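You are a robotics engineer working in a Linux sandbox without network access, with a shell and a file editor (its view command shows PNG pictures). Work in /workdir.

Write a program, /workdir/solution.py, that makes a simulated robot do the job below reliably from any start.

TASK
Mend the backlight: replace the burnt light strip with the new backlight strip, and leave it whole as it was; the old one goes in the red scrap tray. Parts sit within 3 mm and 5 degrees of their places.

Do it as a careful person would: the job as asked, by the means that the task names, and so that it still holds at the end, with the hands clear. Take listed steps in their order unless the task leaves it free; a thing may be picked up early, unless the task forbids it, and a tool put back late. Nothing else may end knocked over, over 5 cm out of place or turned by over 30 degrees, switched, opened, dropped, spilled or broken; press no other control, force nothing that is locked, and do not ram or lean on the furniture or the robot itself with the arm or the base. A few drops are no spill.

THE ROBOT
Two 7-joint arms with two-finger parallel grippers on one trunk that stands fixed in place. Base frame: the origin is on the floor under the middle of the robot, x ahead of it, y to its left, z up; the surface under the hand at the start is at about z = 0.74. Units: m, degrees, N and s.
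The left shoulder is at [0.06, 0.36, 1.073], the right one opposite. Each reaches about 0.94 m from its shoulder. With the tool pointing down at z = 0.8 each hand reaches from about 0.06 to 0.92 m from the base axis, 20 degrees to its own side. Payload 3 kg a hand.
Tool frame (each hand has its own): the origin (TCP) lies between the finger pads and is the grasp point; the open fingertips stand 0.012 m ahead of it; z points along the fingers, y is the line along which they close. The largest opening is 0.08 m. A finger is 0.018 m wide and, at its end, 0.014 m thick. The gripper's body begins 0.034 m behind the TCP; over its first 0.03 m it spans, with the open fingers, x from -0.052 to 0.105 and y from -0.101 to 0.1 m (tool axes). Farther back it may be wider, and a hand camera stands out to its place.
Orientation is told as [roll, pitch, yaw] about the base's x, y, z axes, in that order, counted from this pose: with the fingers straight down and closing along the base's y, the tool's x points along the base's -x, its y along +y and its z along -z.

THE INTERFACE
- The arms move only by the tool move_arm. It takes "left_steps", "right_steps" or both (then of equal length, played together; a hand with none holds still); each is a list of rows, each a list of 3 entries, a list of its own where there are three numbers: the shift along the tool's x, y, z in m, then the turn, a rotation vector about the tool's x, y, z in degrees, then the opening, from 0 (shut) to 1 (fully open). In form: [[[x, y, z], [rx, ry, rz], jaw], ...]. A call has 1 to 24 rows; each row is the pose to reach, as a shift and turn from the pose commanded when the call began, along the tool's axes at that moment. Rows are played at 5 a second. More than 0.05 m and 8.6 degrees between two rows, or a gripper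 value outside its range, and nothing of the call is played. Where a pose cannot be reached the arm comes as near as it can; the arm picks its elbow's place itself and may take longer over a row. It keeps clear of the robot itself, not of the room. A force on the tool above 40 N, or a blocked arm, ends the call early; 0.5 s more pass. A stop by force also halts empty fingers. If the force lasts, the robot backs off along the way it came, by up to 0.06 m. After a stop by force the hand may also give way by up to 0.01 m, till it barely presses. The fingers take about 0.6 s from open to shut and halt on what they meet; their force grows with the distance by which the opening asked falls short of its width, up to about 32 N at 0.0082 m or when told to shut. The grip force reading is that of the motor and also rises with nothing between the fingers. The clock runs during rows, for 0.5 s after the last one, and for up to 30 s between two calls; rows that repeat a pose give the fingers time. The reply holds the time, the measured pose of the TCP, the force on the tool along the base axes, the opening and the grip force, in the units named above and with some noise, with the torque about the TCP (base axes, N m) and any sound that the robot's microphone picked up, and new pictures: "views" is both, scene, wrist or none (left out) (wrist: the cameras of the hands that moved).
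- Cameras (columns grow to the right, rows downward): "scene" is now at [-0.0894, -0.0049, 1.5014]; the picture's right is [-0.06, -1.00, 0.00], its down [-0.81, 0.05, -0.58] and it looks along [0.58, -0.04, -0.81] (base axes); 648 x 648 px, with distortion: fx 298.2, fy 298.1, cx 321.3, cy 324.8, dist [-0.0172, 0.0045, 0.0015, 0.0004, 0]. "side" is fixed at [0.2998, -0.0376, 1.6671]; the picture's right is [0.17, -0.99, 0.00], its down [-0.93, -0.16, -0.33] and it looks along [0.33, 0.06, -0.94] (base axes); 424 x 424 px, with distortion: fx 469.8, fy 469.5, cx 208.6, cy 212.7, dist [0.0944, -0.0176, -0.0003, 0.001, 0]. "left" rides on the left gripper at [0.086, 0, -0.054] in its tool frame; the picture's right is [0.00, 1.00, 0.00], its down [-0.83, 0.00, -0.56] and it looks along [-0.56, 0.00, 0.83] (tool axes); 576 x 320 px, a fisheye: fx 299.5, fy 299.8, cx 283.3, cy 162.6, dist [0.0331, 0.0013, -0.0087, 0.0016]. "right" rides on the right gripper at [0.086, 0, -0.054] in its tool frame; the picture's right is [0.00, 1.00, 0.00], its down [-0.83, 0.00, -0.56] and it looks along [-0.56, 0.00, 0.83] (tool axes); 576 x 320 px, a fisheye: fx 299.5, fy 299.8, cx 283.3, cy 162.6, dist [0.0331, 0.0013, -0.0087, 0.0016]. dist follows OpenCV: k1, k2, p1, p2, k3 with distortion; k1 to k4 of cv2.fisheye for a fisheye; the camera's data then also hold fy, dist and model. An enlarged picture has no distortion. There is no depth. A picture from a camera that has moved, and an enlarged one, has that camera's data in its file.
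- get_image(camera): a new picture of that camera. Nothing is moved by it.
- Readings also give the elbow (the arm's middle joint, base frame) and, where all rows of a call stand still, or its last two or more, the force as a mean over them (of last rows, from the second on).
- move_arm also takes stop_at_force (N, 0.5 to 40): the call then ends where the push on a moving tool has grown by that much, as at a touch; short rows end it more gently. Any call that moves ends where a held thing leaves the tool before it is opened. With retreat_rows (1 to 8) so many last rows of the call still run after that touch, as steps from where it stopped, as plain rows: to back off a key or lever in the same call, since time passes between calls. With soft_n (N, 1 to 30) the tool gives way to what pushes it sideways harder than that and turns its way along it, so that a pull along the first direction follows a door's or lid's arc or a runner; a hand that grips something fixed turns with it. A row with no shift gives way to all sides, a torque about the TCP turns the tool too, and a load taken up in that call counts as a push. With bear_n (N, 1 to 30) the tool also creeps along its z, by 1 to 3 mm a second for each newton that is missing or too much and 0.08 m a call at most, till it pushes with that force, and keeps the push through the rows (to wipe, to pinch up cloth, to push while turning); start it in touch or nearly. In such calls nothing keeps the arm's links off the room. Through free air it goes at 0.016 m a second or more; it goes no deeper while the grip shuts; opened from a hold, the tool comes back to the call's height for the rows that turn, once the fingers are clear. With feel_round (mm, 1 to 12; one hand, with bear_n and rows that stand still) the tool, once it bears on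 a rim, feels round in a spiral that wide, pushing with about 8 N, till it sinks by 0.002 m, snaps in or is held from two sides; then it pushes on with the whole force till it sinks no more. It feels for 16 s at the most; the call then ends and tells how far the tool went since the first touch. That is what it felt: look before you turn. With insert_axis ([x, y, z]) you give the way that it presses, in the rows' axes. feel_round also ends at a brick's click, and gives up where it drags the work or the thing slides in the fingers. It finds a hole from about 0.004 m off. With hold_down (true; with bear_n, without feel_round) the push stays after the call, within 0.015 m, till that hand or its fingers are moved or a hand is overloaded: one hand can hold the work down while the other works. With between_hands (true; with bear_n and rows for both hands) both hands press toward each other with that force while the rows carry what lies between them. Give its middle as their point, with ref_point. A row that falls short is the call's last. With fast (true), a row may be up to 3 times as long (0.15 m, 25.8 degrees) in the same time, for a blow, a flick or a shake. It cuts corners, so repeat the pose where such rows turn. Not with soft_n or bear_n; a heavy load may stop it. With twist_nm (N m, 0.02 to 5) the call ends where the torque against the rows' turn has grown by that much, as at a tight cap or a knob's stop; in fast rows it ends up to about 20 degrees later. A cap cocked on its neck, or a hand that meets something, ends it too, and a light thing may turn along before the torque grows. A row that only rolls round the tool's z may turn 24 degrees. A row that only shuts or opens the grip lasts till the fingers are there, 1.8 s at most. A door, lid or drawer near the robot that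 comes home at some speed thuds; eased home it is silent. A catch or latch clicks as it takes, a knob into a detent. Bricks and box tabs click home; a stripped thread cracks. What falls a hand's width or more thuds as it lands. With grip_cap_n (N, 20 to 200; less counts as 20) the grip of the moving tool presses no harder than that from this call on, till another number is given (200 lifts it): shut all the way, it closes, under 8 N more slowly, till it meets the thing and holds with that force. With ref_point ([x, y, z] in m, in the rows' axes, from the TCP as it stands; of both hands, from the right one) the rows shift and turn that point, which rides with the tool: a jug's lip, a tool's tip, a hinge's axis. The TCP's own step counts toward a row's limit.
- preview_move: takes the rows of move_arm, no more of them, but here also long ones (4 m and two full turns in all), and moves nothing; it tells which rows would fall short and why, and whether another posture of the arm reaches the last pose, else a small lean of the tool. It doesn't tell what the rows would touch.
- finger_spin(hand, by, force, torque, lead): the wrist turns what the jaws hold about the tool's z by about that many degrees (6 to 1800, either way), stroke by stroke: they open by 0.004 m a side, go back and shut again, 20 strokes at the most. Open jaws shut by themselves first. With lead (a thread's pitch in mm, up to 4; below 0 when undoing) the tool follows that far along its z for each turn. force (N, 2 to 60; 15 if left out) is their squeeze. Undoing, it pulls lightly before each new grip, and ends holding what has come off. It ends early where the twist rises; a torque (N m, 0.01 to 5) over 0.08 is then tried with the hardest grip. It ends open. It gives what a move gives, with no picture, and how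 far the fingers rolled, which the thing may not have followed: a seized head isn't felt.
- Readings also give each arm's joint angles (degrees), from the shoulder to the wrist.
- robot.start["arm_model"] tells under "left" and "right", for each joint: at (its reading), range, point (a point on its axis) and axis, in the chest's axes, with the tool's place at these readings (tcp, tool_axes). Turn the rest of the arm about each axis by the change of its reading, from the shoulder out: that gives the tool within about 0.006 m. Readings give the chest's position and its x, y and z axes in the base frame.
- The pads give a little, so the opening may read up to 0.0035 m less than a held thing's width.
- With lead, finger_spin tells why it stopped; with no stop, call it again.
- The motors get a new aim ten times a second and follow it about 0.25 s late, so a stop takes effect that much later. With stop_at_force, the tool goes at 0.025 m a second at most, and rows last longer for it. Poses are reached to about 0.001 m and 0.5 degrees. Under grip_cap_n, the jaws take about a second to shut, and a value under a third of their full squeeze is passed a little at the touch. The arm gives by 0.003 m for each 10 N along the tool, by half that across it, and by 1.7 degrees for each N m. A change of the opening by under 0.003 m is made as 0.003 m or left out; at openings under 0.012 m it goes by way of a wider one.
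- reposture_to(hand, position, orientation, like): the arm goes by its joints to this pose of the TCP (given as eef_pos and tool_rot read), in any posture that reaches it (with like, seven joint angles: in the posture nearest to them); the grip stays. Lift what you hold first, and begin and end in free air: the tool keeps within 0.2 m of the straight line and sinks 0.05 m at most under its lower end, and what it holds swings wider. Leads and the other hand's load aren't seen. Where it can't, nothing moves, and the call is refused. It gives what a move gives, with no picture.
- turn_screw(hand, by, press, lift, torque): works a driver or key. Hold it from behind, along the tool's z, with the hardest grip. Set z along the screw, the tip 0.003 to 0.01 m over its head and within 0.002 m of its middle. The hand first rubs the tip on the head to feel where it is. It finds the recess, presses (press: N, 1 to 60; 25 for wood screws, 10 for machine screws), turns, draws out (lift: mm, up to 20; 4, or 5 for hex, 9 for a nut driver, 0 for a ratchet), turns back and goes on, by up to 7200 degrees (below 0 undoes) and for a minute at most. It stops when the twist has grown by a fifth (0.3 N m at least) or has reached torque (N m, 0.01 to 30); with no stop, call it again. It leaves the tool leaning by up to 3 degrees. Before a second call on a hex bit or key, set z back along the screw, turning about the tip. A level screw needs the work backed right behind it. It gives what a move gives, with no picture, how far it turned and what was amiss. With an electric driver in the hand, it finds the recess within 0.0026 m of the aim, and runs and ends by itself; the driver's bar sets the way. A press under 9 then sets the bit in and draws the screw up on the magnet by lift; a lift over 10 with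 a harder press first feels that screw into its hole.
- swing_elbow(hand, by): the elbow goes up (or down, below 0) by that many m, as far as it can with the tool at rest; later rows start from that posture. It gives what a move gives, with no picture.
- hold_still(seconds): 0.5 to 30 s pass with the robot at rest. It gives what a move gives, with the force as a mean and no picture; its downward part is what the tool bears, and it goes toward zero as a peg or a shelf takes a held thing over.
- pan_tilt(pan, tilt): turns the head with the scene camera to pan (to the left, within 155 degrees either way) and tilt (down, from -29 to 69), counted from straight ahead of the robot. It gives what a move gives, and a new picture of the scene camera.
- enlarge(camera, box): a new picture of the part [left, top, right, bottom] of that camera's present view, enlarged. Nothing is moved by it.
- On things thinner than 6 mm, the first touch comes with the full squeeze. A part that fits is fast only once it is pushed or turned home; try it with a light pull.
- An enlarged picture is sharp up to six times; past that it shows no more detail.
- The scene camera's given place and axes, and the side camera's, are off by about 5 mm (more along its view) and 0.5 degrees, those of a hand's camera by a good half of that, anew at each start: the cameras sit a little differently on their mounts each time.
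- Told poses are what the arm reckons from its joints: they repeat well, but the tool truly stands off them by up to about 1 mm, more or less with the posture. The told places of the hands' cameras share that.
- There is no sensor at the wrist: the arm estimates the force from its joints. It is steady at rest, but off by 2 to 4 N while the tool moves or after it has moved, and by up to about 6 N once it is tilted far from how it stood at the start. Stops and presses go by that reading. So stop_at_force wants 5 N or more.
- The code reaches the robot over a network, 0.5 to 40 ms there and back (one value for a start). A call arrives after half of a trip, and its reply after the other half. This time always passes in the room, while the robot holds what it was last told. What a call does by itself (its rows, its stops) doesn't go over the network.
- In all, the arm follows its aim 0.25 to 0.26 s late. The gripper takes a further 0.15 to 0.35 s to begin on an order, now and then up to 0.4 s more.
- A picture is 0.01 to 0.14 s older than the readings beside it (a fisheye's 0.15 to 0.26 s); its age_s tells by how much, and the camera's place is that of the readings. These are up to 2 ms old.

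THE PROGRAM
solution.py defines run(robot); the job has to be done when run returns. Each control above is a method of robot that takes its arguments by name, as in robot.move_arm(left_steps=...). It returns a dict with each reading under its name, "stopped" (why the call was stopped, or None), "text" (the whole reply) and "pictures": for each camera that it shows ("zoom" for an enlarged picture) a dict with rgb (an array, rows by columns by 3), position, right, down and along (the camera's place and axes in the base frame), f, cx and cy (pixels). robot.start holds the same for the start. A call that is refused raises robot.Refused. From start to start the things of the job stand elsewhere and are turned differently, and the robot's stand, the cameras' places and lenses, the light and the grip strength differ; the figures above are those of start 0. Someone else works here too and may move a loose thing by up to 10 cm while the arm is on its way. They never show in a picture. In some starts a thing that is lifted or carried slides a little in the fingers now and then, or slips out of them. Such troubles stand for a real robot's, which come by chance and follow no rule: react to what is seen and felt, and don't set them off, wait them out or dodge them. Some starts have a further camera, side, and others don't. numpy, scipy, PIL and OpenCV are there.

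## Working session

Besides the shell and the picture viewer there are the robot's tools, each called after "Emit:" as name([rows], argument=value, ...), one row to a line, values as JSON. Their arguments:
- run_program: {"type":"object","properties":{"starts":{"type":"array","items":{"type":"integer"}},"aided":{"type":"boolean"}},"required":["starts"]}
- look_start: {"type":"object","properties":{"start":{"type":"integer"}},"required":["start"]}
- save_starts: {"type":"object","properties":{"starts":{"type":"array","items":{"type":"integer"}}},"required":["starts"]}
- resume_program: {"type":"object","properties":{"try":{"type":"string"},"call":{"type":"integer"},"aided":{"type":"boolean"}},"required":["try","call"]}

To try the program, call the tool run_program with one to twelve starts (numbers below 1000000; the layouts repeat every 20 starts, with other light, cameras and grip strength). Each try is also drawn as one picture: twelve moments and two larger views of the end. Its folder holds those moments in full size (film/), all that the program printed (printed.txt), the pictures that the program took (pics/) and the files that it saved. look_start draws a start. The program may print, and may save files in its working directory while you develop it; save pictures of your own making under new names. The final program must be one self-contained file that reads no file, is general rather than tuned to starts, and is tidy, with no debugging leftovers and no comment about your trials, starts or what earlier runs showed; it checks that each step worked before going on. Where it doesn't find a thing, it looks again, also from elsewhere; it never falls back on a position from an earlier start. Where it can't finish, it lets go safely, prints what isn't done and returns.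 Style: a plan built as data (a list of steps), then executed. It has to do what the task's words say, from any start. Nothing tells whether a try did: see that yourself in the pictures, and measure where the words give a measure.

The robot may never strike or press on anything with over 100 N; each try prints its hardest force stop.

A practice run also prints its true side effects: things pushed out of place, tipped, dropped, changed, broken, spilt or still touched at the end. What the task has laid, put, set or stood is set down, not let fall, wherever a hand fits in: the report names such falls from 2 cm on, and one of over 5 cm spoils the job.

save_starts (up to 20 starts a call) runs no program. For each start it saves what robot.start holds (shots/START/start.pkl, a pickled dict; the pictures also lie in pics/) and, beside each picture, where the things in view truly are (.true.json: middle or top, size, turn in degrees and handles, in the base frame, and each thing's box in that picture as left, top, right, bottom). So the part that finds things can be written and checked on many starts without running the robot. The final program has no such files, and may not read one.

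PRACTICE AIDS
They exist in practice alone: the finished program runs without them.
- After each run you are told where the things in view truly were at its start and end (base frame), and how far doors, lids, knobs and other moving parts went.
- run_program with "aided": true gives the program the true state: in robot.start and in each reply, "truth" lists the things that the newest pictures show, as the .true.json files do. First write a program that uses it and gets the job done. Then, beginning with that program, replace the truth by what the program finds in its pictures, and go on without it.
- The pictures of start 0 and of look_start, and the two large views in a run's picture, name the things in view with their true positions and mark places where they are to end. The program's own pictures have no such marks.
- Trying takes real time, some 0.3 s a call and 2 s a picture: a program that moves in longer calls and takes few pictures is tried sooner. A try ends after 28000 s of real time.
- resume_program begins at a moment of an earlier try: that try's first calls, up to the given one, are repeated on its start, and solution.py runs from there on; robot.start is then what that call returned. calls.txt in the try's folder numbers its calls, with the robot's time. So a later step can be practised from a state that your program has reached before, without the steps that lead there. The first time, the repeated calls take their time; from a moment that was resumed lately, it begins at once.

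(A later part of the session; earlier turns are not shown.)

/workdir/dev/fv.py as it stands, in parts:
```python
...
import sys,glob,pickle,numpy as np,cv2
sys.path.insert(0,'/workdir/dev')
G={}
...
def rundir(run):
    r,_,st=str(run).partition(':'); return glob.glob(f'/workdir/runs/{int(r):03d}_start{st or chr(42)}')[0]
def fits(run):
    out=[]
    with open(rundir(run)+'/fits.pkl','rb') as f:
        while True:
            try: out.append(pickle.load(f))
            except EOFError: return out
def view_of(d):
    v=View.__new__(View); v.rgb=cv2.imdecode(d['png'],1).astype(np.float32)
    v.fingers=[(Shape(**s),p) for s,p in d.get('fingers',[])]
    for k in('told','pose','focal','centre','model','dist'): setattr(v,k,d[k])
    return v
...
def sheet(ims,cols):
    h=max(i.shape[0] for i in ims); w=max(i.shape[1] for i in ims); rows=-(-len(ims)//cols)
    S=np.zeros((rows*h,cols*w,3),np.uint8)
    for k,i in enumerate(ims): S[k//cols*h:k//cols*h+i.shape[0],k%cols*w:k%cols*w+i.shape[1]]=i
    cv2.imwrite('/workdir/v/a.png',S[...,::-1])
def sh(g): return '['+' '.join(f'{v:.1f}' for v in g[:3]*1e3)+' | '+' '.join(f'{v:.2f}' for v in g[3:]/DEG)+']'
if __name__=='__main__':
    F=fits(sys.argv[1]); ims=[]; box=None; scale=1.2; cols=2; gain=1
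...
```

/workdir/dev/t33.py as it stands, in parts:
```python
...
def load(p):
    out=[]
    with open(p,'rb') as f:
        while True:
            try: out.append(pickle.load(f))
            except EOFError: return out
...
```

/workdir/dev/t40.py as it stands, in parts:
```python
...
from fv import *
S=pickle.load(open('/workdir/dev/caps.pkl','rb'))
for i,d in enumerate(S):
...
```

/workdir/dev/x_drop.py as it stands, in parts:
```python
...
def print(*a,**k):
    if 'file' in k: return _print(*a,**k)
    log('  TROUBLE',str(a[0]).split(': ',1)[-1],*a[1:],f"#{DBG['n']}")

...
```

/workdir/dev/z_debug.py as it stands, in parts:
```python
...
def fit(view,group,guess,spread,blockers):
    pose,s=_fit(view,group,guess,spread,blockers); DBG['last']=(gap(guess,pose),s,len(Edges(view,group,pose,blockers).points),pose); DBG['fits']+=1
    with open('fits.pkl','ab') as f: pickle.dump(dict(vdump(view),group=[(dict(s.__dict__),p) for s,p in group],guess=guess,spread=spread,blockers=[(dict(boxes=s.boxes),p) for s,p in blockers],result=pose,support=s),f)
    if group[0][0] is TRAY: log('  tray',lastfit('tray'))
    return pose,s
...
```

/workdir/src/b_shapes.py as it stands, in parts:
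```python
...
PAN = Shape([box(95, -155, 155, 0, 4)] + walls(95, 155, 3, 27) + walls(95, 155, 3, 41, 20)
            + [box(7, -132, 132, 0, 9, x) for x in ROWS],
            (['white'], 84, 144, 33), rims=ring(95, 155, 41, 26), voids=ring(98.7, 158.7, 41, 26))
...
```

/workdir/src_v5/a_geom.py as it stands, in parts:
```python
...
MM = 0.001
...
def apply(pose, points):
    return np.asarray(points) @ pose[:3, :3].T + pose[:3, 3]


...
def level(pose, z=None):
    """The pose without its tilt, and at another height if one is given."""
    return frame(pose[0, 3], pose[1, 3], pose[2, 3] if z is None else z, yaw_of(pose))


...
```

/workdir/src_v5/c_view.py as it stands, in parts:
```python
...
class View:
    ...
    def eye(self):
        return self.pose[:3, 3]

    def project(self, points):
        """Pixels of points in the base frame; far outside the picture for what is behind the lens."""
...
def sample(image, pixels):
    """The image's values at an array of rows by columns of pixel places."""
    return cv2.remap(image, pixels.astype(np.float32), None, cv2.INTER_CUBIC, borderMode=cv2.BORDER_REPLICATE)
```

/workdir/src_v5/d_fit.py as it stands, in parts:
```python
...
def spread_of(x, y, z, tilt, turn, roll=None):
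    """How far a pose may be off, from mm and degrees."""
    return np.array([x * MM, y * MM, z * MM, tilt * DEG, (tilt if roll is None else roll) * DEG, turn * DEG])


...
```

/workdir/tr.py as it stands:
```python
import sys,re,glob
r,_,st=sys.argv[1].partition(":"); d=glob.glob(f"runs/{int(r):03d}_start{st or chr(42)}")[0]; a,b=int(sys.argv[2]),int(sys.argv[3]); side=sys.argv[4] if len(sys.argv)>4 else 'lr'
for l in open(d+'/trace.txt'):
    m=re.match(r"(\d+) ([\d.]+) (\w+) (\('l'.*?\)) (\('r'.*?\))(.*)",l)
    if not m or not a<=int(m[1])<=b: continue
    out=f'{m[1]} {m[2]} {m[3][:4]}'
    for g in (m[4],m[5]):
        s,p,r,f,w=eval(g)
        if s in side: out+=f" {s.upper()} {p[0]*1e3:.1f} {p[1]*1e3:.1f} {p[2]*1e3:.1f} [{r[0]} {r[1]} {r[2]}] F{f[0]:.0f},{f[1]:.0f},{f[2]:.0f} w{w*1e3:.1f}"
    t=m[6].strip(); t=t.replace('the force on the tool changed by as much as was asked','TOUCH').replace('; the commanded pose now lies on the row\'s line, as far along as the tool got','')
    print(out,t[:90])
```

Emit:
run_program(starts=[0,1,2,3,4,5,6,7,8,9], aided=true)

```text
start 0: the program ran to its end; ended at 972 s after 730 calls; force stops 5, the hardest at 40 N; side effects: none; picture: runs/032_start0/film.png
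truly, at the start (base frame, m): new backlight strip middle [0.617, 0.085, 0.763], turned 0.0 degrees; framed diffuser middle [0.647, -0.14, 0.782], turned -90.0 degrees; long rim bar middle [0.556, -0.14, 0.786], turned -90.0 degrees; long rim bar middle [0.738, -0.14, 0.786], turned -90.0 degrees; short rim bar middle [0.647, 0.012, 0.786], turned -90.0 degrees; short rim bar middle [0.647, -0.291, 0.786], turned -90.0 degrees; backlight scrap top [0.617, 0.195, 0.752], turned -90.0 degrees; red scrap tray middle [0.617, 0.195, 0.759], turned -90.0 degrees; repair board middle [0.617, -0.17, 0.749], turned -90.0 degrees; backlight pan middle [0.647, -0.14, 0.768], turned -90.0 degrees; yellow cloth middle [0.82, 0.434, 0.76], its own corners [[0.727, 0.504, 0.741], [0.762, 0.402, 0.741], [0.882, 0.339, 0.741], [0.813, 0.52, 0.758]], 22% lying open
truly, at the end (base frame, m): backlight strip middle [0.592, -0.14, 0.762], turned -91.0 degrees; backlight strip middle [0.701, -0.141, 0.762], turned -91.0 degrees; new backlight strip middle [0.646, -0.14, 0.762], turned -91.0 degrees; framed diffuser middle [0.686, -0.455, 0.755], turned -90.0 degrees; blue support pin middle [0.592, -0.061, 0.767], turned -91.0 degrees; blue support pin middle [0.591, -0.165, 0.767], turned -91.0 degrees; blue support pin middle [0.647, -0.062, 0.768], turned -68.0 degrees; blue support pin middle [0.646, -0.166, 0.766], turned -89.0 degrees; blue support pin middle [0.702, -0.062, 0.767], turned -91.0 degrees; long rim bar middle [0.503, -0.279, 0.754], turned -90.0 degrees; long rim bar middle [0.464, -0.168, 0.754], turned -90.0 degrees; short rim bar middle [0.503, -0.05, 0.754], turned -180.0 degrees; short rim bar middle [0.541, -0.529, 0.754], turned 0.0 degrees; burnt light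 strip middle [0.616, 0.194, 0.757], turned 0.0 degrees; backlight scrap top [0.617, 0.195, 0.752], turned -90.0 degrees; backlight pan middle [0.647, -0.14, 0.768], turned -91.0 degrees

start 1: the program ran to its end; ended at 821 s after 625 calls; force stops 5, the hardest at 40 N; side effects: none; picture: runs/032_start1/film.png
truly, at the start (base frame, m): new backlight strip middle [0.567, 0.135, 0.763], turned 0.0 degrees; framed diffuser middle [0.597, -0.09, 0.782], turned -90.0 degrees; long rim bar middle [0.506, -0.09, 0.786], turned -90.0 degrees; long rim bar middle [0.688, -0.09, 0.786], turned -90.0 degrees; short rim bar middle [0.597, 0.061, 0.786], turned -90.0 degrees; short rim bar middle [0.597, -0.241, 0.786], turned -90.0 degrees; backlight scrap top [0.602, 0.211, 0.752], turned 88.0 degrees; red scrap tray middle [0.602, 0.211, 0.759], turned 88.0 degrees; repair board middle [0.567, -0.12, 0.749], turned -90.0 degrees; backlight pan middle [0.597, -0.09, 0.768], turned -90.0 degrees; yellow cloth middle [0.77, 0.484, 0.76], its own corners [[0.677, 0.553, 0.741], [0.712, 0.452, 0.741], [0.833, 0.389, 0.741], [0.763, 0.57, 0.758]], 22% lying open; leaflet middle [0.893, -0.078, 0.873], turned -95.0 degrees
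truly, at the end (base frame, m): backlight strip middle [0.541, -0.091, 0.762], turned -90.0 degrees; backlight strip middle [0.652, -0.092, 0.762], turned -90.0 degrees; new backlight strip middle [0.596, -0.091, 0.762], turned -90.0 degrees; framed diffuser middle [0.639, -0.406, 0.755], turned -90.0 degrees; blue support pin middle [0.542, -0.013, 0.767], turned -90.0 degrees; blue support pin middle [0.541, -0.117, 0.767], turned -90.0 degrees; blue support pin middle [0.597, -0.013, 0.766], turned -90.0 degrees; blue support pin middle [0.596, -0.117, 0.766], turned -157.0 degrees; blue support pin middle [0.652, -0.014, 0.767], turned -90.0 degrees; long rim bar middle [0.453, -0.23, 0.754], turned -90.0 degrees; long rim bar middle [0.415, -0.12, 0.754], turned -90.0 degrees; short rim bar middle [0.452, -0.001, 0.754], turned 180.0 degrees; short rim bar middle [0.493, -0.479, 0.754], turned 1.0 degrees; backlight scrap top [0.602, 0.211, 0.752], turned 88.0 degrees; backlight pan middle [0.596, -0.091, 0.768], turned -90.0 degrees; repair board middle [0.567, -0.12, 0.749], turned -90.0 degrees

start 2: the program ran to its end; ended at 1031 s after 756 calls; force stops 2, the hardest at 40 N; side effects: none; picture: runs/032_start2/film.png
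truly, at the start (base frame, m): new backlight strip middle [0.467, 0.185, 0.763], turned 0.0 degrees; framed diffuser middle [0.497, -0.04, 0.782], turned -90.0 degrees; long rim bar middle [0.406, -0.04, 0.786], turned -90.0 degrees; long rim bar middle [0.588, -0.04, 0.786], turned -90.0 degrees; short rim bar middle [0.497, 0.111, 0.786], turned -90.0 degrees; short rim bar middle [0.497, -0.191, 0.786], turned -90.0 degrees; backlight scrap top [0.467, 0.295, 0.752], turned -90.0 degrees; leaflet middle [0.756, -0.128, 0.873], turned -88.0 degrees; red scrap tray middle [0.467, 0.295, 0.759], turned -90.0 degrees; backlight pan middle [0.497, -0.04, 0.768], turned -90.0 degrees; repair board middle [0.467, -0.07, 0.749], turned -90.0 degrees; yellow cloth middle [0.67, 0.534, 0.76], its own corners [[0.577, 0.603, 0.741], [0.612, 0.502, 0.741], [0.733, 0.439, 0.741], [0.663, 0.62, 0.758]], 22% lying open
truly, at the end (base frame, m): backlight strip middle [0.442, -0.042, 0.762], turned -90.0 degrees; backlight strip middle [0.552, -0.043, 0.762], turned -90.0 degrees; new backlight strip middle [0.497, -0.042, 0.762], turned -90.0 degrees; framed diffuser middle [0.538, -0.357, 0.755], turned -90.0 degrees; blue support pin middle [0.442, 0.036, 0.767], turned -90.0 degrees; blue support pin middle [0.442, -0.068, 0.767], turned -90.0 degrees; blue support pin middle [0.497, 0.036, 0.766], turned -23.0 degrees; blue support pin middle [0.497, -0.068, 0.766], turned -99.0 degrees; blue support pin middle [0.552, 0.035, 0.767], turned -90.0 degrees; blue support pin middle [0.552, -0.069, 0.767], turned -90.0 degrees; long rim bar middle [0.353, -0.18, 0.754], turned -90.0 degrees; long rim bar middle [0.316, -0.071, 0.754], turned -90.0 degrees; short rim bar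 middle [0.353, 0.049, 0.754], turned 180.0 degrees; short rim bar middle [0.392, -0.431, 0.754], turned 0.0 degrees; burnt light strip middle [0.468, 0.292, 0.757], turned 0.0 degrees; backlight scrap top [0.467, 0.296, 0.752], turned -90.0 degrees

start 3: the program ran to its end; ended at 784 s after 476 calls; force stops 0; side effects: none; picture: runs/032_start3/film.png
truly, at the start (base frame, m): new backlight strip middle [0.617, 0.135, 0.763], turned 0.0 degrees; framed diffuser middle [0.647, -0.09, 0.782], turned -90.0 degrees; long rim bar middle [0.556, -0.09, 0.786], turned -90.0 degrees; long rim bar middle [0.738, -0.09, 0.786], turned -90.0 degrees; short rim bar middle [0.647, 0.061, 0.786], turned -90.0 degrees; short rim bar middle [0.647, -0.241, 0.786], turned -90.0 degrees; backlight scrap top [0.617, 0.245, 0.752], turned -90.0 degrees; red scrap tray middle [0.617, 0.245, 0.759], turned -90.0 degrees; repair board middle [0.617, -0.12, 0.749], turned -90.0 degrees; backlight pan middle [0.647, -0.09, 0.768], turned -90.0 degrees
truly, at the end (base frame, m): backlight strip middle [0.593, -0.091, 0.762], turned -90.0 degrees; backlight strip middle [0.703, -0.091, 0.762], turned -90.0 degrees; new backlight strip middle [0.617, 0.135, 0.763], turned 0.0 degrees; framed diffuser middle [0.686, -0.406, 0.755], turned -90.0 degrees; blue support pin middle [0.593, -0.013, 0.767], turned -90.0 degrees; blue support pin middle [0.593, -0.117, 0.767], turned -90.0 degrees; blue support pin middle [0.573, 0.019, 0.758], turned -154.0 degrees; blue support pin middle [0.648, -0.117, 0.767], turned -90.0 degrees; blue support pin middle [0.703, -0.013, 0.767], turned -90.0 degrees; blue support pin middle [0.703, -0.117, 0.767], turned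 -90.0 degrees; long rim bar middle [0.502, -0.229, 0.754], turned -90.0 degrees; long rim bar middle [0.463, -0.121, 0.754], turned -90.0 degrees; short rim bar middle [0.503, 0.0, 0.754], turned -180.0 degrees; short rim bar middle [0.54, -0.48, 0.754], turned 0.0 degrees; burnt light strip middle [0.648, -0.091, 0.762], turned -90.0 degrees; backlight scrap top [0.617, 0.245, 0.752], turned -90.0 degrees

start 4: the program ran to its end; ended at 826 s after 619 calls; force stops 5, the hardest at 40 N; side effects: none; picture: runs/032_start4/film.png
truly, at the start (base frame, m): new backlight strip middle [0.517, 0.085, 0.763], turned 0.0 degrees; framed diffuser middle [0.547, -0.14, 0.782], turned -90.0 degrees; long rim bar middle [0.456, -0.14, 0.786], turned -90.0 degrees; long rim bar middle [0.638, -0.14, 0.786], turned -90.0 degrees; short rim bar middle [0.547, 0.011, 0.786], turned -90.0 degrees; short rim bar middle [0.547, -0.291, 0.786], turned -90.0 degrees; backlight scrap top [0.517, 0.195, 0.752], turned -90.0 degrees; red scrap tray middle [0.517, 0.195, 0.759], turned -90.0 degrees; backlight pan middle [0.547, -0.14, 0.768], turned -90.0 degrees; repair board middle [0.517, -0.17, 0.749], turned -90.0 degrees; leaflet middle [0.824, -0.093, 0.873], turned -90.0 degrees; yellow cloth middle [0.72, 0.434, 0.76], its own corners [[0.627, 0.503, 0.741], [0.662, 0.402, 0.741], [0.783, 0.339, 0.741], [0.713, 0.52, 0.758]], 22% lying open
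truly, at the end (base frame, m): backlight strip middle [0.492, -0.14, 0.762], turned -90.0 degrees; backlight strip middle [0.602, -0.141, 0.762], turned -90.0 degrees; new backlight strip middle [0.548, -0.141, 0.762], turned -90.0 degrees; framed diffuser middle [0.589, -0.456, 0.755], turned -90.0 degrees; blue support pin middle [0.493, -0.063, 0.767], turned -90.0 degrees; blue support pin middle [0.492, -0.167, 0.767], turned -90.0 degrees; blue support pin middle [0.548, -0.063, 0.766], turned -158.0 degrees; blue support pin middle [0.547, -0.167, 0.767], turned -91.0 degrees; blue support pin middle [0.603, -0.063, 0.767], turned -90.0 degrees; long rim bar middle [0.404, -0.28, 0.754], turned -90.0 degrees; long rim bar middle [0.365, -0.17, 0.754], turned -90.0 degrees; short rim bar middle [0.403, -0.051, 0.754], turned -180.0 degrees; short rim bar middle [0.444, -0.53, 0.754], turned 1.0 degrees; burnt light strip middle [0.518, 0.193, 0.757], turned 0.0 degrees; backlight scrap top [0.517, 0.195, 0.752], turned -90.0 degrees; backlight pan middle [0.547, -0.141, 0.768], turned -90.0 degrees

start 5: the program ran to its end; ended at 730 s after 481 calls; force stops 2, the hardest at 40 N; side effects: none; picture: runs/032_start5/film.png
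truly, at the start (base frame, m): new backlight strip middle [0.517, 0.085, 0.763], turned 0.0 degrees; framed diffuser middle [0.547, -0.14, 0.782], turned -90.0 degrees; long rim bar middle [0.456, -0.14, 0.786], turned -90.0 degrees; long rim bar middle [0.638, -0.14, 0.786], turned -90.0 degrees; short rim bar middle [0.547, 0.011, 0.786], turned -90.0 degrees; short rim bar middle [0.547, -0.291, 0.786], turned -90.0 degrees; backlight scrap top [0.517, 0.195, 0.752], turned -90.0 degrees; repair board middle [0.517, -0.17, 0.749], turned -90.0 degrees; red scrap tray middle [0.517, 0.195, 0.759], turned -90.0 degrees; backlight pan middle [0.547, -0.14, 0.768], turned -90.0 degrees; leaflet middle [0.811, -0.156, 0.873], turned -90.0 degrees
truly, at the end (base frame, m): backlight strip middle [0.493, -0.143, 0.762], turned -90.0 degrees; backlight strip middle [0.603, -0.143, 0.762], turned -90.0 degrees; new backlight strip middle [0.517, 0.085, 0.763], turned 0.0 degrees; framed diffuser middle [0.588, -0.455, 0.755], turned -90.0 degrees; blue support pin middle [0.493, -0.065, 0.767], turned -90.0 degrees; blue support pin middle [0.493, -0.169, 0.767], turned -90.0 degrees; blue support pin middle [0.366, 0.02, 0.756], turned -90.0 degrees; blue support pin middle [0.492, -0.282, 0.76], turned -90.0 degrees; blue support pin middle [0.603, -0.065, 0.767], turned -90.0 degrees; blue support pin middle [0.603, -0.169, 0.767], turned -90.0 degrees; long rim bar middle [0.403, -0.28, 0.754], turned -90.0 degrees; long rim bar middle [0.364, -0.17, 0.754], turned -90.0 degrees; short rim bar middle [0.402, -0.05, 0.754], turned 180.0 degrees; short rim bar middle [0.443, -0.529, 0.754], turned 0.0 degrees; burnt light strip middle [0.548, -0.143, 0.762], turned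 -90.0 degrees; backlight scrap top [0.517, 0.195, 0.752], turned -90.0 degrees

start 6: the program ran to its end; ended at 783 s after 583 calls; force stops 6, the hardest at 40 N; side effects: none; picture: runs/032_start6/film.png
truly, at the start (base frame, m): new backlight strip middle [0.467, 0.185, 0.763], turned 0.0 degrees; framed diffuser middle [0.497, -0.04, 0.782], turned -90.0 degrees; long rim bar middle [0.406, -0.04, 0.786], turned -90.0 degrees; long rim bar middle [0.588, -0.04, 0.786], turned -90.0 degrees; short rim bar middle [0.497, 0.111, 0.786], turned -90.0 degrees; short rim bar middle [0.497, -0.191, 0.786], turned -90.0 degrees; backlight scrap top [0.467, 0.295, 0.752], turned -90.0 degrees; red scrap tray middle [0.467, 0.295, 0.759], turned -90.0 degrees; leaflet middle [0.791, -0.083, 0.873], turned -86.0 degrees; backlight pan middle [0.497, -0.04, 0.768], turned -90.0 degrees; repair board middle [0.467, -0.07, 0.749], turned -90.0 degrees; yellow cloth middle [0.67, 0.534, 0.76], its own corners [[0.577, 0.604, 0.741], [0.612, 0.502, 0.741], [0.732, 0.439, 0.741], [0.663, 0.62, 0.758]], 22% lying open
truly, at the end (base frame, m): backlight strip middle [0.442, -0.04, 0.762], turned -90.0 degrees; backlight strip middle [0.552, -0.04, 0.762], turned -90.0 degrees; new backlight strip middle [0.497, -0.04, 0.762], turned -91.0 degrees; framed diffuser middle [0.538, -0.355, 0.755], turned -90.0 degrees; blue support pin middle [0.442, 0.038, 0.767], turned -90.0 degrees; blue support pin middle [0.442, -0.066, 0.767], turned -90.0 degrees; blue support pin middle [0.497, 0.038, 0.767], turned 157.0 degrees; blue support pin middle [0.497, -0.066, 0.767], turned -91.0 degrees; blue support pin middle [0.552, 0.038, 0.767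], turned -90.0 degrees; blue support pin middle [0.552, -0.066, 0.767], turned -90.0 degrees; long rim bar middle [0.353, -0.181, 0.754], turned -90.0 degrees; long rim bar middle [0.315, -0.07, 0.754], turned -90.0 degrees; short rim bar middle [0.353, 0.049, 0.754], turned -180.0 degrees; short rim bar middle [0.394, -0.43, 0.754], turned 1.0 degrees; burnt light strip middle [0.466, 0.294, 0.757], turned 0.0 degrees; backlight scrap top [0.467, 0.295, 0.752], turned -90.0 degrees

start 7: the program ran to its end; ended at 847 s after 635 calls; force stops 4, the hardest at 49 N; side effects: none; picture: runs/032_start7/film.png
truly, at the start (base frame, m): new backlight strip middle [0.517, 0.135, 0.763], turned 0.0 degrees; framed diffuser middle [0.547, -0.09, 0.782], turned -90.0 degrees; long rim bar middle [0.456, -0.09, 0.786], turned -90.0 degrees; long rim bar middle [0.638, -0.09, 0.786], turned -90.0 degrees; short rim bar middle [0.547, 0.061, 0.786], turned -90.0 degrees; short rim bar middle [0.547, -0.241, 0.786], turned -90.0 degrees; backlight scrap top [0.517, 0.245, 0.752], turned -90.0 degrees; red scrap tray middle [0.517, 0.245, 0.759], turned -90.0 degrees; backlight pan middle [0.547, -0.09, 0.768], turned -90.0 degrees; repair board middle [0.517, -0.12, 0.749], turned -90.0 degrees; leaflet middle [0.839, -0.03, 0.873], turned -95.0 degrees; yellow cloth middle [0.72, 0.484, 0.76], its own corners [[0.627, 0.554, 0.741], [0.662, 0.452, 0.741], [0.782, 0.389, 0.741], [0.713, 0.57, 0.758]], 22% lying open
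truly, at the end (base frame, m): backlight strip middle [0.491, -0.091, 0.762], turned -90.0 degrees; backlight strip middle [0.601, -0.091, 0.762], turned -90.0 degrees; new backlight strip middle [0.546, -0.091, 0.762], turned -90.0 degrees; framed diffuser middle [0.748, -0.415, 0.752], turned -97.0 degrees; blue support pin middle [0.492, -0.013, 0.767], turned -90.0 degrees; blue support pin middle [0.491, -0.117, 0.767], turned -90.0 degrees; blue support pin middle [0.547, -0.013, 0.767], turned -44.0 degrees; blue support pin middle [0.546, -0.117, 0.768], turned -91.0 degrees; blue support pin middle [0.602, -0.013, 0.767], turned -90.0 degrees; long rim bar middle [0.392, -0.293, 0.754], turned -90.0 degrees; long rim bar middle [0.365, -0.118, 0.754], turned -90.0 degrees; short rim bar middle [0.402, 0.001, 0.754], turned -180.0 degrees; short rim bar middle [0.439, -0.479, 0.754], turned 0.0 degrees; burnt light strip middle [0.518, 0.243, 0.757], turned 0.0 degrees; backlight scrap top [0.517, 0.245, 0.752], turned -90.0 degrees; backlight pan middle [0.546, -0.091, 0.768], turned -90.0 degrees

start 8: the program did not end by itself; ended at 5 s after 3 calls; force stops 0; side effects: none; picture: runs/032_start8/film.png
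truly, at the start (base frame, m): new backlight strip middle [0.517, 0.085, 0.763], turned 0.0 degrees; framed diffuser middle [0.547, -0.14, 0.782], turned -90.0 degrees; long rim bar middle [0.456, -0.14, 0.786], turned -90.0 degrees; long rim bar middle [0.638, -0.14, 0.786], turned -90.0 degrees; short rim bar middle [0.547, 0.011, 0.786], turned -90.0 degrees; short rim bar middle [0.547, -0.291, 0.786], turned -90.0 degrees; backlight scrap top [0.517, 0.195, 0.752], turned -90.0 degrees; repair board middle [0.517, -0.17, 0.749], turned -90.0 degrees; backlight pan middle [0.547, -0.14, 0.768], turned -90.0 degrees; red scrap tray middle [0.517, 0.195, 0.759], turned -90.0 degrees; leaflet middle [0.835, -0.169, 0.873], turned -99.0 degrees; yellow cloth middle [0.72, 0.434, 0.76], its own corners [[0.627, 0.504, 0.741], [0.662, 0.402, 0.741], [0.782, 0.339, 0.741], [0.713, 0.52, 0.758]], 22% lying open
truly, at the end (base frame, m): new backlight strip middle [0.517, 0.085, 0.763], turned 0.0 degrees; framed diffuser middle [0.547, -0.14, 0.782], turned -90.0 degrees; long rim bar middle [0.456, -0.14, 0.786], turned -90.0 degrees; long rim bar middle [0.638, -0.14, 0.786], turned -90.0 degrees; short rim bar middle [0.547, 0.011, 0.786], turned -90.0 degrees; short rim bar middle [0.547, -0.291, 0.786], turned -90.0 degrees; backlight scrap top [0.517, 0.195, 0.752], turned -90.0 degrees; red scrap tray middle [0.517, 0.195, 0.759], turned -90.0 degrees; yellow cloth middle [0.72, 0.434, 0.76], its own corners [[0.627, 0.504, 0.741], [0.662, 0.402, 0.741], [0.782, 0.339, 0.741], [0.713, 0.52, 0.758]], 22% lying open; repair board middle [0.517, -0.17, 0.749], turned -90.0 degrees; white lead plug middle [0.646, -0.693, 0.752], turned 0.0 degrees; backlight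 pan middle [0.547, -0.14, 0.768], turned -90.0 degrees; grey lead plug middle [0.634, -0.753, 0.752], turned -2.0 degrees

start 9: the program ran to its end; ended at 930 s after 680 calls; force stops 3, the hardest at 40 N; side effects: none; picture: runs/032_start9/film.png
truly, at the start (base frame, m): new backlight strip middle [0.517, 0.135, 0.763], turned 0.0 degrees; framed diffuser middle [0.547, -0.09, 0.782], turned -90.0 degrees; long rim bar middle [0.456, -0.09, 0.786], turned -90.0 degrees; long rim bar middle [0.638, -0.09, 0.786], turned -90.0 degrees; short rim bar middle [0.547, 0.061, 0.786], turned -90.0 degrees; short rim bar middle [0.547, -0.241, 0.786], turned -90.0 degrees; backlight scrap top [0.517, 0.245, 0.752], turned -90.0 degrees; backlight pan middle [0.547, -0.09, 0.768], turned -90.0 degrees; repair board middle [0.517, -0.12, 0.749], turned -90.0 degrees; red scrap tray middle [0.517, 0.245, 0.759], turned -90.0 degrees; leaflet middle [0.842, -0.119, 0.873], turned -88.0 degrees; yellow cloth middle [0.72, 0.484, 0.76], its own corners [[0.627, 0.554, 0.741], [0.662, 0.452, 0.741], [0.782, 0.389, 0.741], [0.713, 0.57, 0.758]], 22% lying open
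truly, at the end (base frame, m): backlight strip middle [0.492, -0.092, 0.762], turned -90.0 degrees; backlight strip middle [0.602, -0.092, 0.762], turned -90.0 degrees; new backlight strip middle [0.547, -0.092, 0.762], turned -90.0 degrees; framed diffuser middle [0.59, -0.405, 0.755], turned -89.0 degrees; blue support pin middle [0.493, -0.014, 0.767], turned -90.0 degrees; blue support pin middle [0.492, -0.118, 0.767], turned -90.0 degrees; blue support pin middle [0.548, -0.014, 0.767], turned 112.0 degrees; blue support pin middle [0.547, -0.118, 0.767], turned -14.0 degrees; blue support pin middle [0.603, -0.014, 0.767], turned -90.0 degrees; long rim bar middle [0.405, -0.23, 0.754], turned -90.0 degrees; long rim bar middle [0.366, -0.12, 0.754], turned -90.0 degrees; short rim bar middle [0.403, 0.0, 0.754], turned -180.0 degrees; short rim bar middle [0.444, -0.479, 0.754], turned 0.0 degrees; burnt light strip middle [0.518, 0.244, 0.757], turned 0.0 degrees; backlight scrap top [0.517, 0.245, 0.752], turned -90.0 degrees; backlight pan middle [0.547, -0.092, 0.768], turned -90.0 degrees
```

```bash
cd /workdir; cat runs/032_start8/log.txt runs/032_start8/printed.txt runs/032_start8/calls.txt; ls -la runs/032_start8; python lg.py 32 3 5 7 | sed 's/.*ROW//' | cut -c1-3500
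```

```text
== survey  #0 t=0.0
  spot pan #3 p0 s=0.84 [-32.0 -144.0 0.0 | 0.00 0.00 -1.50] T(-21,4,0 yaw 2 tilt 0)
  spot tray #3 p1 s=0.79 [345.3 31.0 0.0 | 0.00 0.00 1.50] T(-29,-7,0 yaw 0 tilt 0)
1 2.4 s move_arm
2 3.9 s move_arm
3 5.0 s pan_tilt
total 1796
drwxr-xr-x  4 agent agent   4096 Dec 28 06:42 .
drwxr-xr-x 92 agent agent   4096 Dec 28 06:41 ..
-rw-r--r--  1 agent agent     51 Jan  1  1970 calls.txt
drwxr-xr-x  2 agent agent   4096 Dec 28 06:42 film
-rw-r--r--  1 agent agent 736184 Jan  1  1970 film.png
-rw-r--r--  1 agent agent    189 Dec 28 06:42 log.txt
-rw-r--r--  1 agent agent   2498 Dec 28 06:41 moves.pkl
drwxr-xr-x  2 agent agent   4096 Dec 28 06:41 pics
-rw-r--r--  1 agent agent      0 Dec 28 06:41 printed.txt
-rw-r--r--  1 agent agent  81844 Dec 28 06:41 solution.py
-rw-r--r--  1 agent agent 983627 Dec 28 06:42 spots.pkl
-rw-r--r--  1 agent agent    641 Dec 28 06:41 trace.txt
##### runs/032_start3
 0 > | -lsp <DROP across 0.29 [-99, 123, 49] 0 #273 > <TRUE [-74, 109, 2] h 16 yaw -154.0 tilt 90 > <is not to be seen. #304 > <G [([-75,109,6],0)])> <TRUE [-74, 109, 2] h 16 yaw -154.0 tilt 90 > <STANCE #325 tip 24 [0.6 1.0 0.0] T(0,-0,-4 yaw 26 tilt 90) -154.0 > <TRUE [-74, 109, 2] h 16 yaw -154.0 tilt 90 > <is not to be seen. #359 > <STOCK > <G [([-104,-390,0],0)> <TRUE [-107, -390, 0] h 12 yaw 0.0 tilt 0 > <G [([-144,89,0],0)> <TRUE [-144, 90, 0] h 12 yaw -180.0 tilt 0 > <G [([-142,-139,0],0)> <TRUE [-145, -139, 0] h 12 yaw -90.0 tilt 0 > <G [([-181,-30,0],0)> <TRUE [-184, -31, 0] h 12 yaw -90.0 tilt 0 > <G diffuser [([40,-316,1],0)> <TRUE diffuser [39, -316, 0] h 14 yaw -90.0 tilt 0 > <G [([-72,107,6],0)])> <TRUE [-74, 109, 2] h 16 yaw -154.0 tilt 90 > <STANCE #391 tip 24 [-1.3 3.2 0.0] T(-1,-1,-4 yaw 26 tilt 90) -154.0 > <GRIP [-0.8 1.4 -0.0 | -0.00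 -0.00 120.00] low -1.0 > <something is in way of gripping . #394 > <TRUE [-74, 109, 2] h 16 yaw -154.0 tilt 90 > <is not to be seen. #433 > <TRUE [-74, 109, 2] h 16 yaw -154.0 tilt 90 > <is not to be seen. #470 > <GAVE UP take off the > | give_  <Not done: take off ; take off ; scrap ; put in ; put in ; put in #475 #475> END 784.3 
##### runs/032_start5
 0 > | -lsp <DROP up 0.50 [0, 77, 49] 0 #275 > <G [([4,76,6],0)])> <TRUE [0, 76, 18] h 16 yaw -89.0 tilt 4 > <#321 40Nl> | -rsp <DROP across 0.47 [-66, -163, 49] 0 #363 > <G [([-56,-143,6],0)])> <TRUE [-55, -142, 4] h 16 yaw -90.0 tilt 0 > <STANCE #374 tip 78 [-1.3 0.4 0.0 ] T(2,0,-2 yaw 0 tilt 0) -90.0 > <GRIP [-0.0 0.0 0.0 | 0.00 0.00 75.00] low 5.7 > <something is in way of gripping . #377 > <G [([-57,-142,6],0)])> <TRUE [-55, -142, 4] h 16 yaw -90.0 tilt 0 > <STANCE #392 tip -78 [5.0 0.6 0.0 ] T(-3,-1,-2 yaw 0 tilt 0) -90.0 > <GRIP [0.0 0.0 0.0 | 0.00 0.00 -75.00] low 5.0 > <something is in way of gripping . #395 > <STOCK > <G [([-104,-390,0],0)> <TRUE [-105, -389, 0] h 12 yaw 0.0 tilt 0 > <G [([-145,89,0],0)> <TRUE [-145, 90, 0] h 12 yaw 180.0 tilt 0 > <G [([-144,-139,0],0)> <TRUE [-144, -140, 0] h 12 yaw -90.0 tilt 0 > <G [([-183,-30,0],0)> <TRUE [-183, -30, 0] h 12 yaw -90.0 tilt 0 > <G diffuser [([39,-315,1],0)> <TRUE diffuser [40, -316, 0] h 14 yaw -90.0 tilt 0 > <G [([-186,160,6],0)])> <TRUE [-181, 160, 0] h 16 yaw -90.0 tilt 0 > <G [([-56,-143,6],0)])> <TRUE [-55, -142, 4] h 16 yaw -90.0 tilt 0 > <STANCE #436 tip 78 [-0.9 0.6 0.0 ] T(2,-0,-2 yaw 0 tilt 0) -90.0 > <GRIP [0.0 0.0 0.0 | 0.00 0.00 75.00] low 5.7 > <something is in way of gripping . #439 > <G [([-57,-142,6],0)])> <TRUE [-55, -142, 4] h 16 yaw -90.0 tilt 0 > <STANCE #454 tip 78 [0.6 0.3 0.0 ] T(1,-1,-2 yaw 0 tilt 0) -90.0 > <GRIP [0.0 0.0 0.0 | 0.00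 0.00 75.00] low 5.7 > <#456 40Nr> <stopped in row 1 (right hand): force on tool passed its limit at 40 N  #456> <G [([-57,-143,6],0)])> <TRUE [-55, -142, 4] h 16 yaw -90.0 tilt 0 > <STANCE #471 tip 78 [0.1 1.8 0.0 ] T(1,-1,-2 yaw 0 tilt 0) -90.0 > <GRIP [0.0 -0.0 0.0 | 0.00 0.00 75.00] low 5.7 > <something is in way of gripping . #474 > <GAVE UP take off the > | give_  <Not done: take off ; scrap ; put in ; put in ; put in #480 #480> END 729.9 
##### runs/032_start7
 0 > | -lsp <DROP down 0.74 [-182, 160, 44] -1 #281 > <G [([-186,160,6],0)])> <TRUE [-182, 159, 0] h 16 yaw -90.0 tilt 0 > <GRIP [0.0 0.0 0.0 | 0.00 0.00 0.00] low -2.0 > <#307 40Nl> | -rsp <DROP up 0.48 [0, -26, 48] 0 #339 > <G [([6,-28,6],0)])> <TRUE [1, -28, 18] h 16 yaw -91.0 tilt 2 > <#384 40Nr> | scrap bs | +ns t-0.3 | +rsp <DROP across 0.43 [-34, -95, 49] 0 #456 > <G [([-48,-129,6],0)])> <TRUE [-49, -130, 11] h 15 yaw -91.0 tilt 0 > <GRIP [0.0 0.0 0.0 | 0.00 0.00 0.00] low -2.0 > <#483 40Nr> t3.4 | +lsp <DROP down 0.55 [1, 76, 29] -1 #535 > <G [([1,74,6],0)])> <TRUE [-3, 72, 12] h 23 yaw -77.0 tilt 35 > <STANCE #546 tip 156 [-2.5 -4.0 0.0] T(-1,2,6 yaw 13 tilt 35) -77.0 > <G [([2,73,6],0)])> <TRUE [-3, 72, 12] h 23 yaw -77.0 tilt 35 > <STANCE #554 tip -42 [-3.6 3.3 0.0] T(-2,-5,6 yaw 13 tilt 35) -77.0 > <GRIP [0.0 0.0 0.0 | -0.00 0.00 0.00] low -2.0 > <STAND UP #560 > <G [([40,-325,6],0)])> <TRUE [42, -325, 2] h 16 yaw -44.0 tilt 0 > <G [([40,-325,6],0)])> <TRUE [42, -325, 2] h 16 yaw -44.0 tilt 0 > <GRIP [0.0 0.0 0.0 | 0.00 0.00 0.00] low -2.0 > <#589 40Nr> <STOOD > t3.2 END 846.6 
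```

```bash
cd /workdir && cat > dev/cv.py <<'E'
"""cv.py RUN:START [n...]: close views of caps"""
import sys; sys.path.insert(0,'/workdir/dev')
from fv import *
def caps(run):
    out={}
    with open(rundir(run)+'/caps.pkl','rb') as f:
        while True:
            try: d=pickle.load(f); out[d['n']]=d
            except EOFError: return out
if __name__=='__main__':
    ims=[]
    for a in sys.argv[1:]:
        run,n=a.split('#'); d=caps(run)[int(n)]; v=view_of(d); c=v.project(d['near'][:3,3])
        im=cv2.getRectSubPix(v.rgb,(200,140),(float(c[0]),float(np.clip(c[1],70,250)))); im=(255*(im/255)**.6).astype(np.uint8)
        im=cv2.resize(im,None,fx=2.5,fy=2.5,interpolation=cv2.INTER_CUBIC); cv2.putText(im,a,(3,15),0,.5,(255,255,0),1); ims.append(im)
    sheet(ims,3)
E
python dev/cv.py 32:3#325 32:3#391 32:5#374 32:5#392 32:7#546 32:7#554; python tr.py 32:3 391 396 r | cut -c1-130;  python tr.py 32:5 374 378 r | cut -c1-130; grep "pan \[" runs/032_start[35]/log.txt | tail -3; free -g; cat /sys/fs/cgroup/memory.max
```

```text
391 643.1 get_ R 575.7 72.4 837.8 [-0.1 -0.1 89.8] F-1,-3,1 w24.1 taken [0.267, 0.4852, 1.2931] [0.192, -0.114, 1.2431]
392 646.3 move R 572.4 20.7 815.7 [0.2 -0.1 -6.2] F1,-1,0 w24.1 [0.267, 0.4852, 1.2931] [0.163, -0.0891, 1.224]
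393 647.0 move R 571.9 20.9 788.1 [-0.1 0.0 -6.1] F-1,-2,5 w24.1 [0.267, 0.4852, 1.2931] [0.169, -0.0831, 1.208]
394 648.1 move R 571.9 20.9 788.2 [-0.1 0.0 -6.0] F0,-2,3 w24.1 stopped in row 3 (right hand): TOUCH [0.267, 0.4852, 1.2931] [0.16
395 649.6 hold R 571.9 20.9 788.2 [-0.1 0.0 -6.0] F0,-2,2 w24.1 [0.267, 0.4852, 1.2931] [0.169, -0.0831, 1.208]
396 650.5 move R 571.9 20.9 788.2 [-0.1 0.0 -6.0] F0,-2,2 w24.1 [0.267, 0.4852, 1.2931] [0.169, -0.0831, 1.208]
374 529.7 get_ R 491.0 -227.0 837.1 [0.2 0.1 90.0] F0,-2,-1 w24.0 taken [0.234, 0.4959, 1.314] [0.2229, -0.4292, 1.3479]
375 531.0 move R 490.0 -281.7 814.9 [0.1 0.0 92.9] F-0,0,2 w24.0 [0.234, 0.4959, 1.314] [0.2239, -0.45, 1.3411]
376 531.7 move R 490.2 -281.6 786.9 [0.2 0.2 92.9] F-1,1,-0 w24.0 [0.2329, 0.4961, 1.3137] [0.2469, -0.4539, 1.324]
377 532.7 move R 490.4 -281.9 786.6 [0.2 0.2 92.9] F0,1,1 w24.0 stopped in row 2 (right hand): TOUCH [0.234, 0.496, 1.3141] [0.246
378 534.2 hold R 490.5 -282.0 786.7 [0.1 0.2 92.9] F0,1,1 w24.0 [0.234, 0.496, 1.3141] [0.2468, -0.454, 1.323]
runs/032_start3/log.txt:  fix [1.6 -0.2 -0.4 | -0.36 0.05 -0.09] pan [ 0.6471 -0.0901  0.7484]
runs/032_start5/log.txt:  fix [1.7 -0.7 -1.0 | 0.03 -0.01 0.04] pan [ 0.547  -0.1402  0.7478]
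runs/032_start5/log.txt:  fix [0.4 -5.0 -1.9 | 0.10 0.20 0.06] pan [ 0.5473 -0.1392  0.7483]
               total        used        free      shared  buff/cache   available
Mem:               3           0           2           0           0           3
Swap:              0           0           0cat: /sys/fs/cgroup/memory.max: No such file or directory
```

View /workdir/v/a.png

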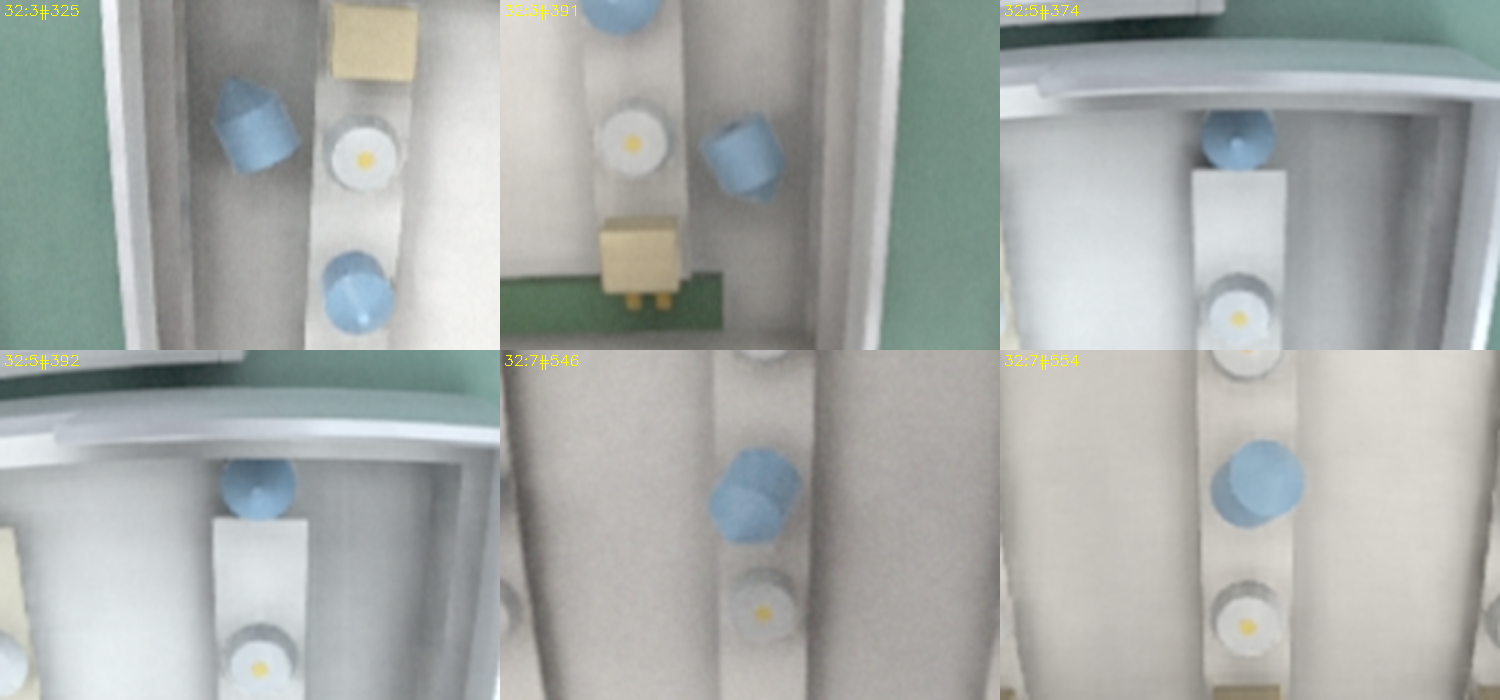

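```bash
cd /workdir && cat > dev/t41.py <<'E'
import sys; sys.path.insert(0,'/workdir/dev')
from cv import *
ims=[]
for run,n,cx,cy in (('32:3',325,-80,120),('32:3',391,-80,125),('32:5',374,-70,-140)):
    d=caps(run)[n]; v=view_of(d)
    pan=[f for f in fits(run) if f['n']<n and len(f['group'])>1][-1]['result']
    pan,s=fit(v,[(PAN,np.eye(4))],level(pan),spread_of(2,2,.2,.03,.3),[]); print(s)
    for z in (27,4):
        g=np.stack(np.meshgrid(np.arange(cx-25,cx+25,.1),np.arange(cy+25,cy-25,-.1),z),-1)[:,:,0]*MM
        im=(255*(np.clip(sample(v.rgb,v.project(apply(pan,g))),0,255)/255)**.6).astype(np.uint8)
        for k in range(0,501,50):
            cv2.line(im,(k,240),(k,260),(255,0,0),1); cv2.putText(im,str(cx-25+k//10),(k-12,275),0,.35,(255,0,0),1)
            cv2.line(im,(440,k),(460,k),(255,0,0),1); cv2.putText(im,str(cy+25-k//10),(462,k+4),0,.35,(255,0,0),1)
        cv2.putText(im,f'z={z}',(3,15),0,.5,(255,255,0),1); ims.append(im)
sheet(ims[::2]+ims[1::2],3)
E
python dev/t41.py
```

```text
1.0
0.9736842105263158
0.7843137254901961
```

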